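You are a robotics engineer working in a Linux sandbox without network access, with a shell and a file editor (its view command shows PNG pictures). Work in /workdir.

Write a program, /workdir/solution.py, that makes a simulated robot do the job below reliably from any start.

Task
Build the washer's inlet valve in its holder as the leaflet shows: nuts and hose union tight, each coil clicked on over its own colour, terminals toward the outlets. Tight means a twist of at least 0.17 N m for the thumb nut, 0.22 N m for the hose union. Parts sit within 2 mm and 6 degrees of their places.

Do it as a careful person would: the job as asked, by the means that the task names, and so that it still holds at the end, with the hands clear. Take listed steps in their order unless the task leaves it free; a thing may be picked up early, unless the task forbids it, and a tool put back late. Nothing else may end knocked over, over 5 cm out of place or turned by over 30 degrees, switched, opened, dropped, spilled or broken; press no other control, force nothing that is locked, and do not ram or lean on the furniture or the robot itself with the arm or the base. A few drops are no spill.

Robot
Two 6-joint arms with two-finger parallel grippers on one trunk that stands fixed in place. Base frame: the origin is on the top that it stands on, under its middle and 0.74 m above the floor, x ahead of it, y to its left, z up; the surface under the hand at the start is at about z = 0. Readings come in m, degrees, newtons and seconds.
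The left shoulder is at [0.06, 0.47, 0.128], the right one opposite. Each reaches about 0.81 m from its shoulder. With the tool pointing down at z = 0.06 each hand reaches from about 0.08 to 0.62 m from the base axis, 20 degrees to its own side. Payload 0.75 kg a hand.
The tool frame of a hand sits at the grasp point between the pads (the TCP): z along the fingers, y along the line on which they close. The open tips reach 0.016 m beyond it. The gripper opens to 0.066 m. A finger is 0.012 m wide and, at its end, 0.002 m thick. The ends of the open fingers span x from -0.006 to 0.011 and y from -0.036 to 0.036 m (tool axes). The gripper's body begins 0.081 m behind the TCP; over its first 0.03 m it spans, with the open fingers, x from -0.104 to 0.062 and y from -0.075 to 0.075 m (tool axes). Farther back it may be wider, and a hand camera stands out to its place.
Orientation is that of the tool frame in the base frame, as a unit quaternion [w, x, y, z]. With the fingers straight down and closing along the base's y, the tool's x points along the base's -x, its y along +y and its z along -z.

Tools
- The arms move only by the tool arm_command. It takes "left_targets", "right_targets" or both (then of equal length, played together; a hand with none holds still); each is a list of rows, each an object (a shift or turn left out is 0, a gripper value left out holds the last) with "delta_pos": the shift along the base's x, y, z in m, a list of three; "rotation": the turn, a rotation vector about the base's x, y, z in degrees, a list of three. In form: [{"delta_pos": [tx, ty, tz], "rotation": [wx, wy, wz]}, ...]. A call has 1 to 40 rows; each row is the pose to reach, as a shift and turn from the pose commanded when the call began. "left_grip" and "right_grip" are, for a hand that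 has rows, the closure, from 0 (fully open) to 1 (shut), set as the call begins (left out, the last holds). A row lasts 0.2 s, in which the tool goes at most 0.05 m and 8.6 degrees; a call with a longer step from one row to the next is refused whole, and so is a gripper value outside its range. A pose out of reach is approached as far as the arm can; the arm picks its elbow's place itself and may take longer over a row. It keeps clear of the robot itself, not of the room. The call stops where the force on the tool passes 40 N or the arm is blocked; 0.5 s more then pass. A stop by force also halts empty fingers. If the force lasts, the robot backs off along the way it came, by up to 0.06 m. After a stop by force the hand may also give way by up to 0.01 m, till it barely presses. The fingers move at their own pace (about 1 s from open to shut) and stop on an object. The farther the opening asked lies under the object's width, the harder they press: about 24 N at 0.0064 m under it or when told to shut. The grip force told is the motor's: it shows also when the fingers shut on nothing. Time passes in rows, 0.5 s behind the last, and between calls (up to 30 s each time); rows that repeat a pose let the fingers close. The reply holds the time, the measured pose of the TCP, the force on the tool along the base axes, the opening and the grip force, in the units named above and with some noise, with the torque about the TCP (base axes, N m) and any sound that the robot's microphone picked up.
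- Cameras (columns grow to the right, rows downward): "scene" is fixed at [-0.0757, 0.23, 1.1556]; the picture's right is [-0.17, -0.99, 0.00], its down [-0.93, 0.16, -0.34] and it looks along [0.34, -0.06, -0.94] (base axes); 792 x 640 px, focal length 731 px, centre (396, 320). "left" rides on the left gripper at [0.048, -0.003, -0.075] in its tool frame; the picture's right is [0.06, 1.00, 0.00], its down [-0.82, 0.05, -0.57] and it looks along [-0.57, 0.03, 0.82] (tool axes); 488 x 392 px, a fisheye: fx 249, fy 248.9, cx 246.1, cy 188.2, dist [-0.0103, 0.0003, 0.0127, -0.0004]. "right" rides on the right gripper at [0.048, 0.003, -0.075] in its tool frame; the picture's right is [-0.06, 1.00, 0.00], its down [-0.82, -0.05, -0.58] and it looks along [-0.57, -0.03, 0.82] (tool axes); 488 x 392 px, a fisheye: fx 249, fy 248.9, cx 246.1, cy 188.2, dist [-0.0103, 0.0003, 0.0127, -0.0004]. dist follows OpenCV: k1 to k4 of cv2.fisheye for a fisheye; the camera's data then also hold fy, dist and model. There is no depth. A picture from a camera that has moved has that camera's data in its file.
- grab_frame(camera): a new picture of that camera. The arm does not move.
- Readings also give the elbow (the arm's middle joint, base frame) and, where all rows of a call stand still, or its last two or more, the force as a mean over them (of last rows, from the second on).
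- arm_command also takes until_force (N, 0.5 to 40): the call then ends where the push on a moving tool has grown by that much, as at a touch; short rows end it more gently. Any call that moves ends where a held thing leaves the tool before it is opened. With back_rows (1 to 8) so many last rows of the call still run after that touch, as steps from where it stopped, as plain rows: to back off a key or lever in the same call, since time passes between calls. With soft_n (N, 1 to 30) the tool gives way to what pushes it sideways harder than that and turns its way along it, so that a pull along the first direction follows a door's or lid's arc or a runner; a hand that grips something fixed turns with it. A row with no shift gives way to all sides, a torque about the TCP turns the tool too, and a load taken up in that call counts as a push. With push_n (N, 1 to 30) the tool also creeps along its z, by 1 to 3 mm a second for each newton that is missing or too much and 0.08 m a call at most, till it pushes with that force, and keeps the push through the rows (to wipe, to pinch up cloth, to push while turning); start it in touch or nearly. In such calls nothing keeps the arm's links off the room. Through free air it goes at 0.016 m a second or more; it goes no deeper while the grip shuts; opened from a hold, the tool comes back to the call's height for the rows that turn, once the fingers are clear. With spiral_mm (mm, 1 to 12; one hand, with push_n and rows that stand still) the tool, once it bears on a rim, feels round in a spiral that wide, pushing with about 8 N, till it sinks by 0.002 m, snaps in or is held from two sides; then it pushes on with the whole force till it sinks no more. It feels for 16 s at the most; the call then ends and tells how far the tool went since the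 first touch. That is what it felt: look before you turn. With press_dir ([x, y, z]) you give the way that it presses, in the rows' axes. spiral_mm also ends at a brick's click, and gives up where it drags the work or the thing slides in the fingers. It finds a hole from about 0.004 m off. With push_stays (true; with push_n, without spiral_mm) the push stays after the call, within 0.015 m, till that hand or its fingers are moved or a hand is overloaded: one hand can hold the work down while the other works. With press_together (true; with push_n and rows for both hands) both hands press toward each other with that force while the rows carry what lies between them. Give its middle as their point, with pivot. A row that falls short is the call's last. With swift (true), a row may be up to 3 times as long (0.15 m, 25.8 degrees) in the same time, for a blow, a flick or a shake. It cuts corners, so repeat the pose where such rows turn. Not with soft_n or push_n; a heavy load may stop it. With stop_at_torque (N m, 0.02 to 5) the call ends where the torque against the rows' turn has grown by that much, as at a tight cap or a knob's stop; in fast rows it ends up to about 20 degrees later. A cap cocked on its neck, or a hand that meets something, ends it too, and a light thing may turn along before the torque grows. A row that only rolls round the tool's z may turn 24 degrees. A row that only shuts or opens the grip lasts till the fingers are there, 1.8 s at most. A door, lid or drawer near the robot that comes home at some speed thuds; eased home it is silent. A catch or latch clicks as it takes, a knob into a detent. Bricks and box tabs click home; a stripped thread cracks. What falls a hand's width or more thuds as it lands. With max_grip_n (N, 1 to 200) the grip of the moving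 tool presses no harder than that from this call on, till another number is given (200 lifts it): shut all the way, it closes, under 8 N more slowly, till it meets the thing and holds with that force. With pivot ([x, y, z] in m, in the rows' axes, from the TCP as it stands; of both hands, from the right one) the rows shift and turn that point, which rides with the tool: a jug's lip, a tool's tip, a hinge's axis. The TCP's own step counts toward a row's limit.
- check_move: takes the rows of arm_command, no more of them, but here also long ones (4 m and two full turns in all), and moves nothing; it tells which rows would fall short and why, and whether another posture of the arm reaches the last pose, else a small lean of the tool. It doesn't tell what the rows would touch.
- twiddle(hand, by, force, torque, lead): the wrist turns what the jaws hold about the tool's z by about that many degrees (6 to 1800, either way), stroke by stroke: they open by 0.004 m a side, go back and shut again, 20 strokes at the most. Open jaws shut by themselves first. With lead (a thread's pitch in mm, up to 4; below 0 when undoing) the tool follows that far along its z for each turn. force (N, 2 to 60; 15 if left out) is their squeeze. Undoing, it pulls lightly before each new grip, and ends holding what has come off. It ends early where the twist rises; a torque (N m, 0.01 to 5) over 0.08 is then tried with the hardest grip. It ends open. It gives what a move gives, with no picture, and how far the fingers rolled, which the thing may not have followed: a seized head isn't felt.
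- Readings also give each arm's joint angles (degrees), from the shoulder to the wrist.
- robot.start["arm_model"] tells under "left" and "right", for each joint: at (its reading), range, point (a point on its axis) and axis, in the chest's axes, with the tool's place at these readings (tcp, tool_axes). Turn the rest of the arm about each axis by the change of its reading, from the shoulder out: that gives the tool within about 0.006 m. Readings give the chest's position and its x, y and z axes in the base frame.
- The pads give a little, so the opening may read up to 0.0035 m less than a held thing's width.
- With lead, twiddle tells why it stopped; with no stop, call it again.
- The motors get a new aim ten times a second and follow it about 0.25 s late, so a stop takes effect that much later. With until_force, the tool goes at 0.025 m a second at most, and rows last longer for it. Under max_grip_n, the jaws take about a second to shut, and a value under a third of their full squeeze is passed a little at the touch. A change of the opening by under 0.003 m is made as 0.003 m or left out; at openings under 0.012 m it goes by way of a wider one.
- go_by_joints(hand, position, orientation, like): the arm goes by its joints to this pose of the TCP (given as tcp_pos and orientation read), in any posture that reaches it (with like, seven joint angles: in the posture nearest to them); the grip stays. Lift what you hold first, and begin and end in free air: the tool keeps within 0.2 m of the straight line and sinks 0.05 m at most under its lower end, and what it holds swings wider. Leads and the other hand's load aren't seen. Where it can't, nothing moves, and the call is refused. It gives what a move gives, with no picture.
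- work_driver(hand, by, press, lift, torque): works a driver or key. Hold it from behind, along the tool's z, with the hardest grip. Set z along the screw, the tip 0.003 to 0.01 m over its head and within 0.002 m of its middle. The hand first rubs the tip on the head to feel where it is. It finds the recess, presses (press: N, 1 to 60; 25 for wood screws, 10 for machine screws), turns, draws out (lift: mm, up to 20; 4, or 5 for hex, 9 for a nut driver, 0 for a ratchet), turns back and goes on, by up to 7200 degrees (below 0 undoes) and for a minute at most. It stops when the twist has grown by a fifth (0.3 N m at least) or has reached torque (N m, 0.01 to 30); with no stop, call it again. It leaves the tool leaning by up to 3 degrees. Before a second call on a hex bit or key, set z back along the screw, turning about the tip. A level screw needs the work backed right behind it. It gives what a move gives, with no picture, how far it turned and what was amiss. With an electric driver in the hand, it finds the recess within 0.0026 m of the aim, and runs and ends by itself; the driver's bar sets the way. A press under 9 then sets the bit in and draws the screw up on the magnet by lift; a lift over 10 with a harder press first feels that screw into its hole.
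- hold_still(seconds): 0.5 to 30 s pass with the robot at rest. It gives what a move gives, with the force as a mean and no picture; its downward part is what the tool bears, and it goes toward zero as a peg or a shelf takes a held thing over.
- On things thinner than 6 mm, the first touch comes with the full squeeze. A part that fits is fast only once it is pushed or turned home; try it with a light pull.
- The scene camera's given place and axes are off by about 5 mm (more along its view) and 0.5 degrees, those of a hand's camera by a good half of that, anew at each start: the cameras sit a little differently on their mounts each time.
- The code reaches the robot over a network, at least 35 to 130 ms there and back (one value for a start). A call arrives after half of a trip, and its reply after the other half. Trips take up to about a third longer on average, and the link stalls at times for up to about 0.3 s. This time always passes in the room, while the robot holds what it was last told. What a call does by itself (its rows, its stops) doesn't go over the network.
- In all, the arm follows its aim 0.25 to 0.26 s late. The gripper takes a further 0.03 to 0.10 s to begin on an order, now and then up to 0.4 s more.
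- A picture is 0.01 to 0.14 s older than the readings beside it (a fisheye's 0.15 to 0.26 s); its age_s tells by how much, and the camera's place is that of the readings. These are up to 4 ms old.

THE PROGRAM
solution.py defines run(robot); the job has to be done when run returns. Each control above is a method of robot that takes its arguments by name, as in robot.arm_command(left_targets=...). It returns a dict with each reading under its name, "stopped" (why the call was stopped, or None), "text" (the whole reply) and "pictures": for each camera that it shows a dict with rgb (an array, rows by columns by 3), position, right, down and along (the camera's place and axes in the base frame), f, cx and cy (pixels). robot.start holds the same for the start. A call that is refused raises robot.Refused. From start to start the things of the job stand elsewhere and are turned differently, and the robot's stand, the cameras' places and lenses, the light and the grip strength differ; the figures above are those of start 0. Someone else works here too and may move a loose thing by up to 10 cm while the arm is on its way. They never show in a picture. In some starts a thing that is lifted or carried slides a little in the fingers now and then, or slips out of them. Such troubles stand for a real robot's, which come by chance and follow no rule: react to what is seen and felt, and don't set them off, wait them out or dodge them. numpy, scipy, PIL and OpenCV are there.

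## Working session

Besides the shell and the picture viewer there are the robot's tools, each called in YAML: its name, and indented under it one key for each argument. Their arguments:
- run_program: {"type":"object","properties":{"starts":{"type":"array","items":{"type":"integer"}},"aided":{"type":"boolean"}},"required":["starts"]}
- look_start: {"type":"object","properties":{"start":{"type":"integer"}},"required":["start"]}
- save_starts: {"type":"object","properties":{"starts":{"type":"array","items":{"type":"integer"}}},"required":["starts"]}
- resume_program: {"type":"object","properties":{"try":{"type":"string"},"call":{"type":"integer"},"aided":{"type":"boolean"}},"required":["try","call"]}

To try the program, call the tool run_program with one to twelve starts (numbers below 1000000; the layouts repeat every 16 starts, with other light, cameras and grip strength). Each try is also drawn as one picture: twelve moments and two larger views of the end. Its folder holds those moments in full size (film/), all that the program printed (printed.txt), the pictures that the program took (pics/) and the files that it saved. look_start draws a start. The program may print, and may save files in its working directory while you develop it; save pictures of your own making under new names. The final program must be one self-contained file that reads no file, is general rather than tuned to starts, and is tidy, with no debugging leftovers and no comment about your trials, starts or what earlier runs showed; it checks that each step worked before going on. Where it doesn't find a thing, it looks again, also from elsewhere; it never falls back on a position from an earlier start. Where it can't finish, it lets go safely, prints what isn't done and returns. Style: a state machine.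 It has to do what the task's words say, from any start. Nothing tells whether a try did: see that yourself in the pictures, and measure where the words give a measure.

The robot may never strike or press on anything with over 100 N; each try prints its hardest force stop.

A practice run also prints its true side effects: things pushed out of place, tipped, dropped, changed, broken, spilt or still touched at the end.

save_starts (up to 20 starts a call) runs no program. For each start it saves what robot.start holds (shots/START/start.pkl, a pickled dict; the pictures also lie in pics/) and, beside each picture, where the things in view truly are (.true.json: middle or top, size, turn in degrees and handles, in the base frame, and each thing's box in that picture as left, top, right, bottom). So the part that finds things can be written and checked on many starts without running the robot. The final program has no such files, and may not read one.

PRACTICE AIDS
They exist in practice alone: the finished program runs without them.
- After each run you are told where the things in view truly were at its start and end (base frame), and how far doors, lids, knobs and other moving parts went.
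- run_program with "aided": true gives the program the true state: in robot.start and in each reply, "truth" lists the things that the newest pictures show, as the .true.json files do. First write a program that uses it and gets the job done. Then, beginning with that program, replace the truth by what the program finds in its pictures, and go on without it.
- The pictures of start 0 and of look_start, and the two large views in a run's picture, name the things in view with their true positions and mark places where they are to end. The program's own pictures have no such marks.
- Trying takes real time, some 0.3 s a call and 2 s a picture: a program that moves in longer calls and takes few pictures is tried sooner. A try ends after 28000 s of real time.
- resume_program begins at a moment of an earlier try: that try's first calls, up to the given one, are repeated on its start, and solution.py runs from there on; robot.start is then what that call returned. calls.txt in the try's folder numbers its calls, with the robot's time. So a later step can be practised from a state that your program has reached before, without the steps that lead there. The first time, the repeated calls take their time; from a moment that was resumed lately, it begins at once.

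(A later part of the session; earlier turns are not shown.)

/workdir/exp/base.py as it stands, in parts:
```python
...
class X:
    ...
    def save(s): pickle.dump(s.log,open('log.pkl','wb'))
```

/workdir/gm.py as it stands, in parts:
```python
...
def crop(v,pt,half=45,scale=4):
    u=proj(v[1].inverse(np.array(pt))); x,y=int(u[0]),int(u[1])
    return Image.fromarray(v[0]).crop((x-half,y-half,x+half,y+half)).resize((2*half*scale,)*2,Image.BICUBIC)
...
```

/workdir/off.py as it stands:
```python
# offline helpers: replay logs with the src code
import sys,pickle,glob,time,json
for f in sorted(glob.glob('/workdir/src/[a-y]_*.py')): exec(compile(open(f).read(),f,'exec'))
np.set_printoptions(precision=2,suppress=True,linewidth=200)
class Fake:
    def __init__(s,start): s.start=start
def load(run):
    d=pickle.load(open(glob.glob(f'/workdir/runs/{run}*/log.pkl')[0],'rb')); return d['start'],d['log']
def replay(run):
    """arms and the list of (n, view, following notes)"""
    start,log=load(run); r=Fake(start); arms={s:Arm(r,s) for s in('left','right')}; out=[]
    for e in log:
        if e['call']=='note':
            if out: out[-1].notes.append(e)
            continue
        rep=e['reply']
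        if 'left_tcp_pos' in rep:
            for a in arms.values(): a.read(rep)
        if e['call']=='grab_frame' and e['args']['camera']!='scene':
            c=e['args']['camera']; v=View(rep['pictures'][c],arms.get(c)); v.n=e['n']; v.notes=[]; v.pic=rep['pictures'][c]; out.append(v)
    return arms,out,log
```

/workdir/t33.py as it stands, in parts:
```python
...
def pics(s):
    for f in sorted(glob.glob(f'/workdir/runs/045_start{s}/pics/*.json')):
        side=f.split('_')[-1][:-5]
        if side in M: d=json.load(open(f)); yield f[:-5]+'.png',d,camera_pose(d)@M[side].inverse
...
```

```bash
cd /workdir; sed -i "s|sorted(glob.glob(f'/workdir/runs/045_start{s}/pics/\*.json'))|sorted(glob.glob(f'/workdir/runs/045_start{s}/pics/*.json'),key=lambda f:int(f.split('/')[-1].split('_')[0]))|" t33.py; python3 t33.py
```

```text
100 20 R5:187 L2:223 M2:256 R2:284 M3:321 M3:371 R3:403 L2:436 M2:468 R2:510 M2:561 NL2:705 NR2:851 NR1:861 I2:890 R6:951 I2:1074 M2:1137 L2:1198 R2:1252
101 19 R5:178 L2:208 M3:238 R2:266 L3:305 M3:342 R3:386 L2:422 M2:452 R2:496 M2:597 NL2:737 NR2:850 I2:878 I2:930 I2:1031 M2:1095 L2:1154 R2:1204
102 20 R5:171 L2:226 M2:253 R2:283 L3:318 M3:364 R3:409 L2:453 M3:570 R2:604 M2:653 NL2:789 NR2:888 I2:918 I2:973 R3:985 I2:1095 M2:1133 L2:1197 R2:1238
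103 20 R5:175 L2:205 M2:233 R2:268 L3:305 M3:341 R3:377 L2:418 M2:460 R2:494 R5:555 M1:581 NL2:730 NR2:870 I2:902 R6:967 I2:1089 M2:1159 L2:1219 R2:1328
104 21 R1:162 NL4:203 R6:294 L2:322 M2:359 R2:389 L3:431 M3:465 R3:502 L2:549 M2:594 R2:643 R6:711 NL2:831 NR2:954 I2:986 I2:1043 I2:1162 M2:1229 L2:1292 R2:1336
105 21 R5:173 L2:212 M2:242 R2:276 L3:313 M3:348 R3:398 L2:429 M2:471 R2:508 M2:541 NL2:667 M3:782 R1:788 I2:825 I1:862 I2:909 I2:1027 M2:1086 L2:1148 R2:1197
106 19 R4:201 L2:230 M2:256 R2:283 L3:322 M3:359 R3:394 L2:429 M2:473 R2:506 R5:565 NL2:662 NR2:787 I2:813 I2:863 I2:963 M2:998 L2:1070 R2:1118
107 19 R5:170 L2:211 M2:237 R2:262 L3:304 M3:337 R3:382 L2:424 M2:454 R2:491 M2:538 NL2:689 NR2:810 I2:842 I2:869 I2:955 M2:997 L2:1035 R2:1075
108 19 R5:179 L2:204 M2:234 R2:275 L3:319 M3:375 R3:412 L2:450 M2:496 R2:538 M2:588 NL2:696 NR2:822 I2:858 I2:909 I2:1025 M2:1086 L2:1144 R2:1189
109 19 M5:176 L2:202 M2:230 R2:255 L3:302 M3:348 R3:391 L2:427 M2:466 R2:512 M2:563 NL2:686 NR2:830 I2:857 I2:907 I2:1011 M2:1071 L2:1128 R2:1174
```

```bash
cd /workdir; cat > t34.py <<'E'
import glob
from PIL import Image,ImageDraw
P={100:(284,403,890,951,1252),101:(266,386,878,930,1204),102:(283,409,918,973,1238),103:(268,377,902,967,1328),104:(389,502,986,1043,1336),
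105:(276,398,825,909,1197),106:(283,394,813,863,1118),107:(262,382,842,869,1075),108:(275,412,858,909,1189),109:(255,391,857,907,1174)}
for name,S in (('a',range(100,105)),('b',range(105,110))):
    W=Image.new('RGB',(5*390,5*330))
    for i,s in enumerate(S):
        for j,n in enumerate(P[s]):
            im=Image.open(glob.glob(f'runs/045_start{s}/pics/{n}_*.png')[0]).convert('RGB').crop((94,20,394,274)).resize((390,330),Image.BICUBIC)
            ImageDraw.Draw(im).text((3,3),f'{s}/{n} '+('diaphragms','plungers','strainer','seal','coils')[j],fill='yellow'); W.paste(im,(390*j,330*i))
    W.save(f'v/final_{name}.png')
E
python3 t34.py
```

```text
(no output)
```

View /workdir/v/final_a.png

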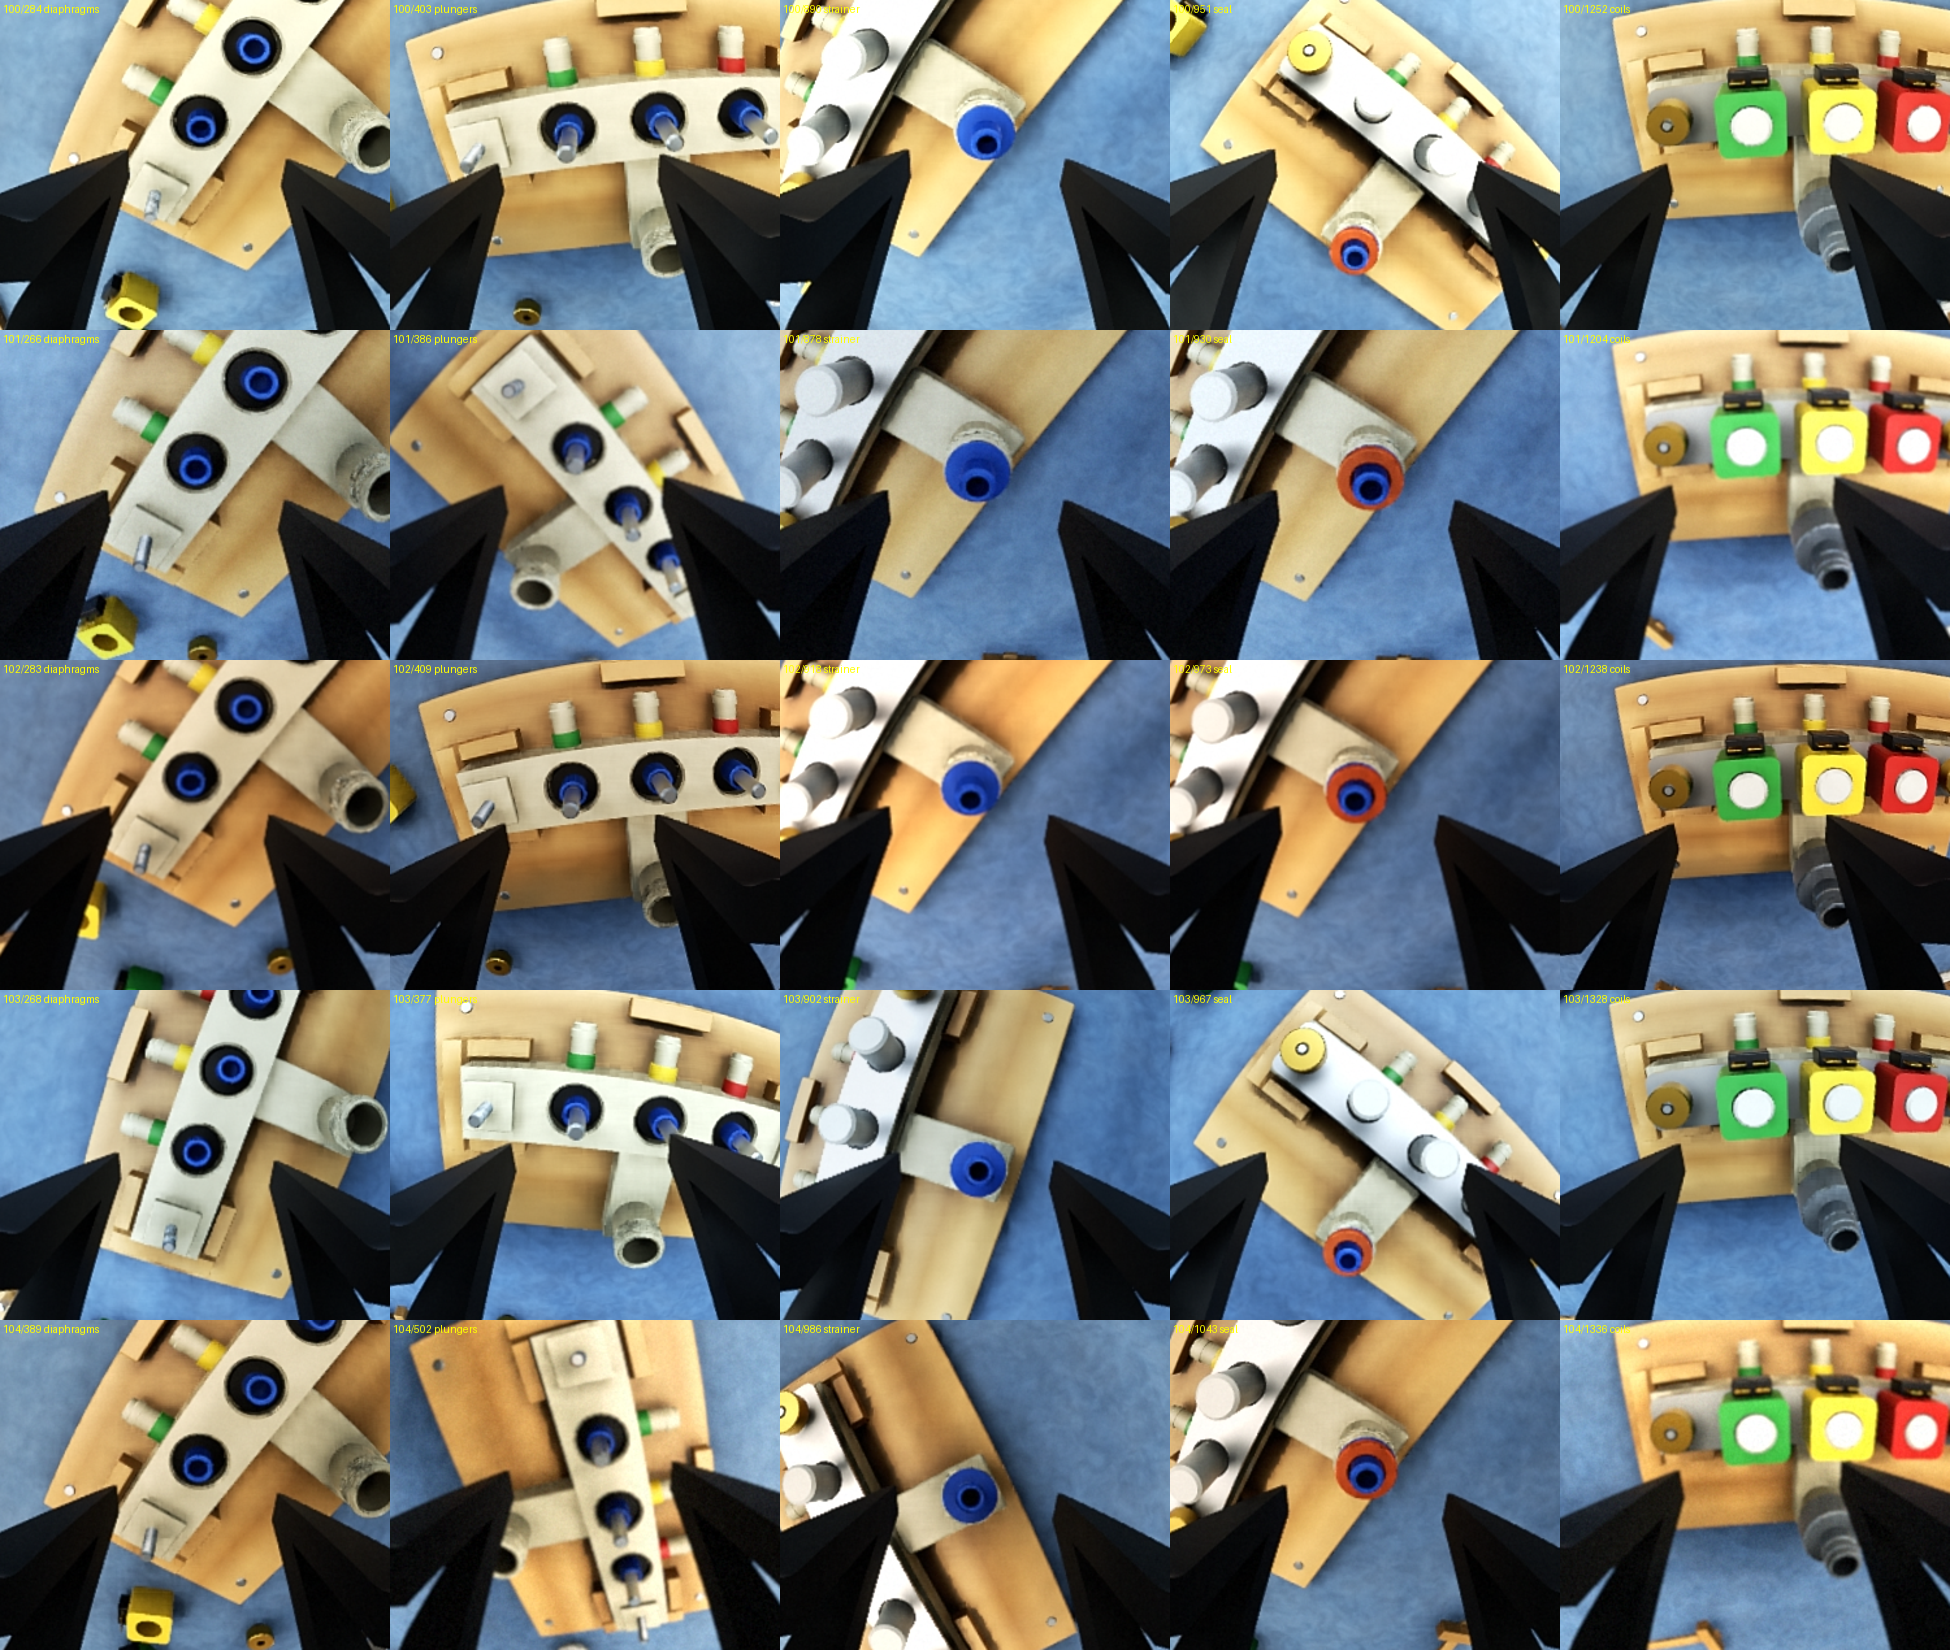

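View /workdir/v/final_b.png

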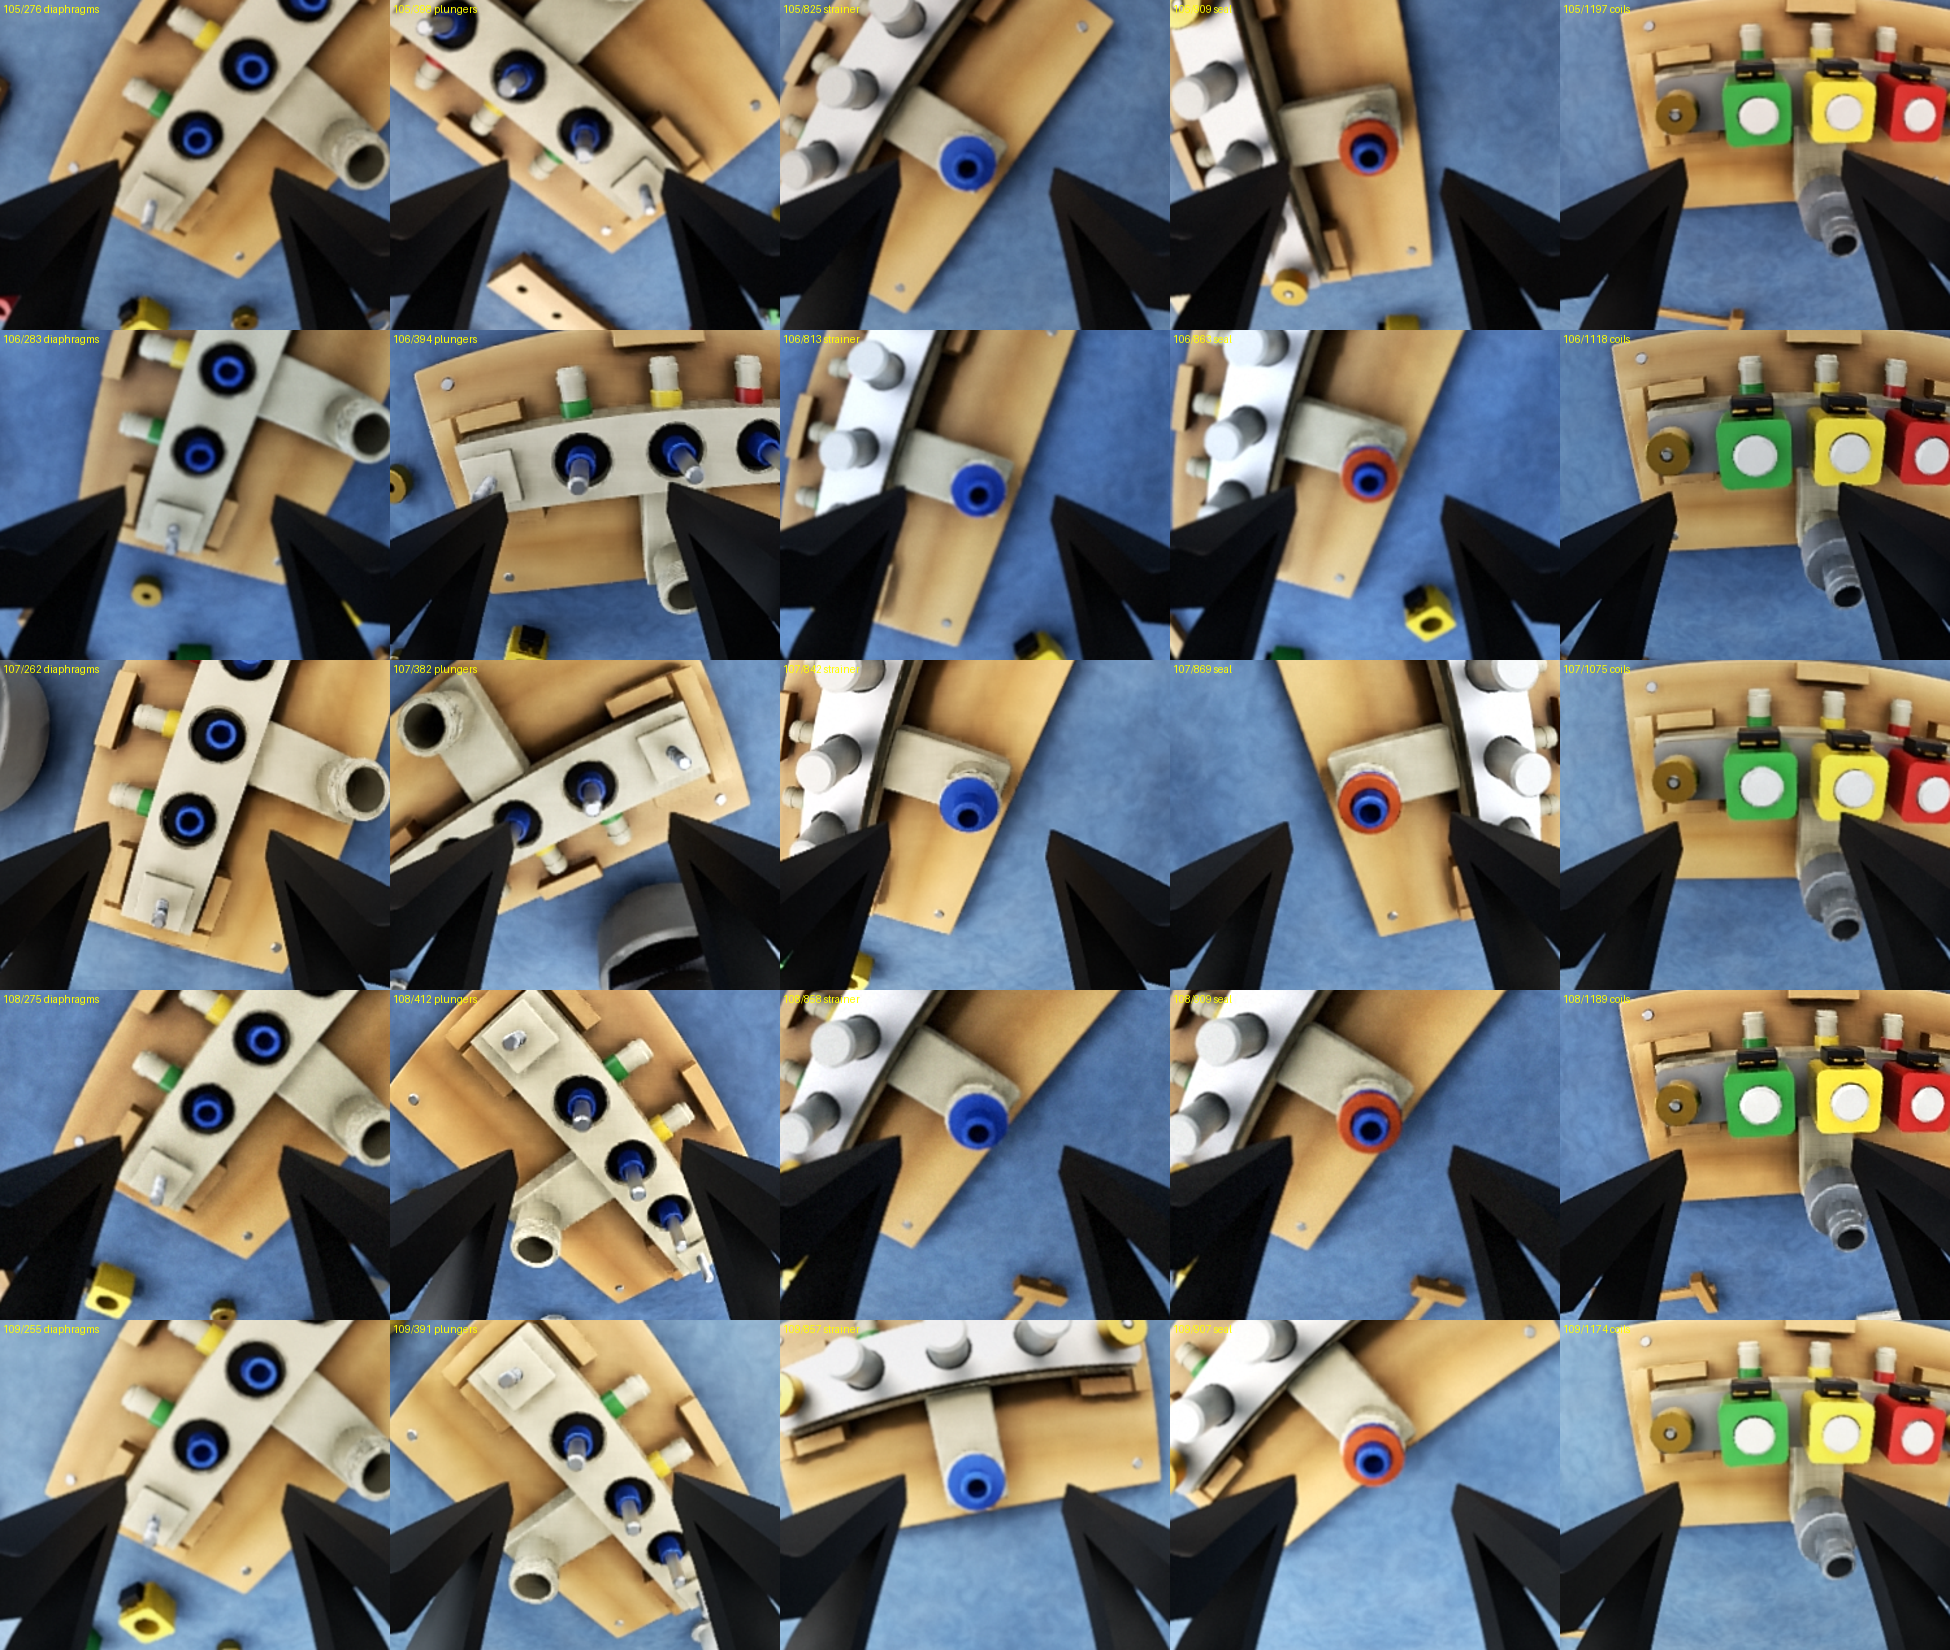

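```bash
cd /workdir; cat > t35.py <<'E'
import glob
from PIL import Image,ImageDraw
W=Image.new('RGB',(5*396,2*320))
for i,s in enumerate(range(100,110)):
    im=Image.open(sorted(glob.glob(f'runs/045_start{s}/film/*.png'))[-1]).convert('RGB').resize((396,320),Image.LANCZOS)
    ImageDraw.Draw(im).text((3,3),str(s),fill='red'); W.paste(im,(396*(i%5),320*(i//5)))
W.save('v/final_c.png')
def nums(s): return sorted(int(f.split('/')[-1].split('_')[0]) for f in glob.glob(f'runs/045_start{s}/pics/*.png'))
rows=[(101,[n for n in nums(101) if 209<=n<=238][-6:]),(107,[n for n in nums(107) if 212<=n<=237][-5:]+[304]),(106,[n for n in nums(106) if n>112][:6]),(102,[n for n in nums(102) if n>171][:6]),(103,[n for n in nums(103) if n>1219][:6])]
W=Image.new('RGB',(6*325,len(rows)*261))
for i,(s,N) in enumerate(rows):
    for j,n in enumerate(N):
        im=Image.open(glob.glob(f'runs/045_start{s}/pics/{n}_*.png')[0]).convert('RGB').resize((325,261),Image.LANCZOS)
        ImageDraw.Draw(im).text((3,3),f'{s}/{n}',fill='yellow'); W.paste(im,(325*j,261*i))
W.save('v/final_d.png')
E
python3 t35.py
```

```text
(no output)
```

View /workdir/v/final_c.png

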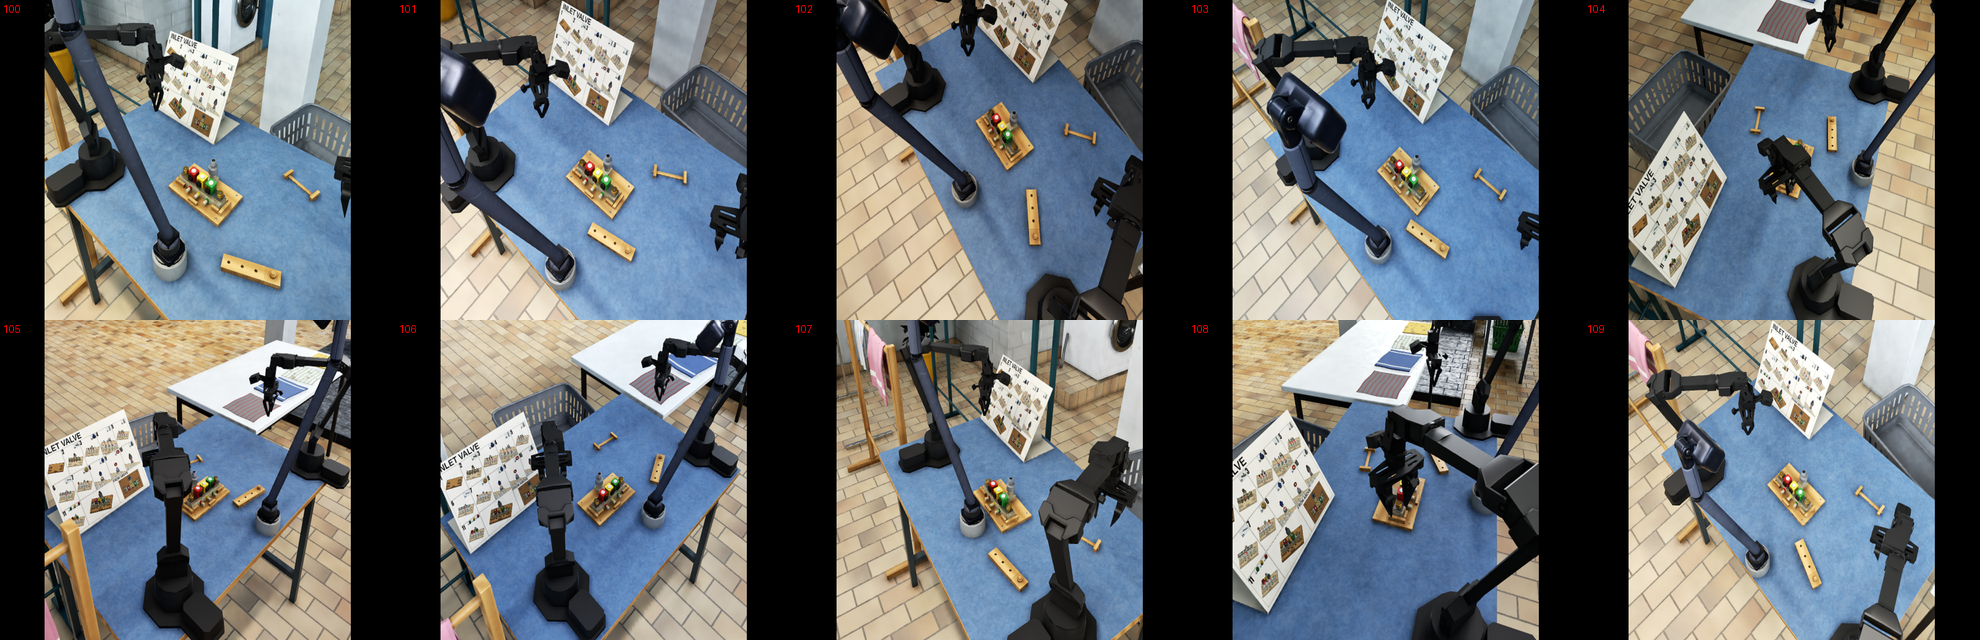

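View /workdir/v/final_d.png

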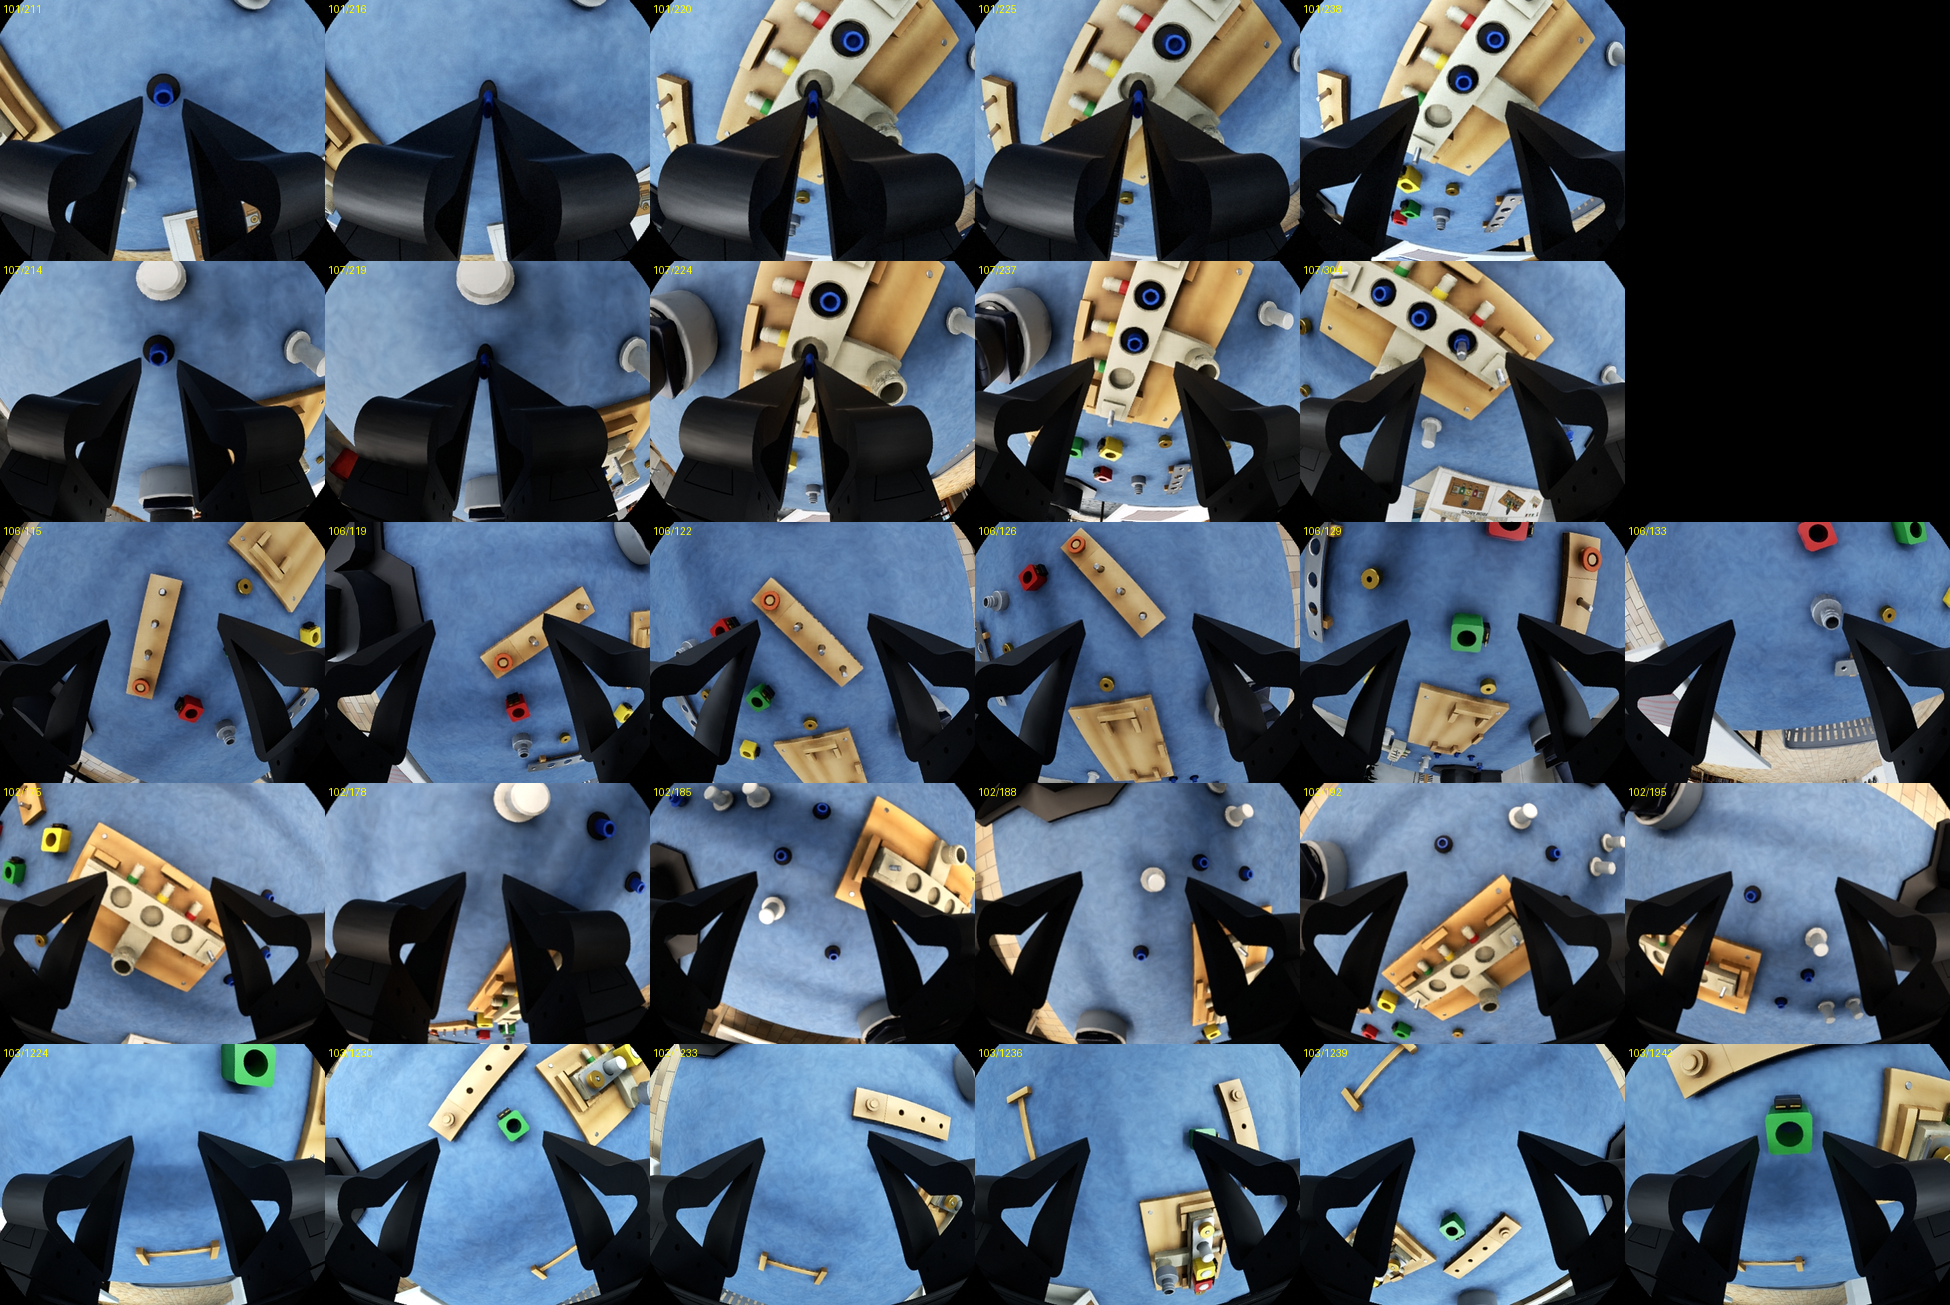

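```bash
cd /workdir; cat > t36.py <<'E'
import glob,sys
from PIL import Image,ImageDraw
run,lo,hi=sys.argv[1],int(sys.argv[2]),int(sys.argv[3])
F=sorted((int(f.split('/')[-1].split('_')[0]),f) for f in glob.glob(f'runs/{run}/pics/*.png')); F=[x for x in F if lo<=x[0]<=hi]
W=Image.new('RGB',(6*325,((len(F)+5)//6)*261))
for j,(n,f) in enumerate(F):
    im=Image.open(f).convert('RGB').resize((325,261),Image.LANCZOS); ImageDraw.Draw(im).text((3,3),str(n),fill='yellow'); W.paste(im,(325*(j%6),261*(j//6)))
W.save('v/m.png')
E
python3 t36.py 045_start106 134 205; cp solution.py solution_045.py
```

```text
(no output)
```

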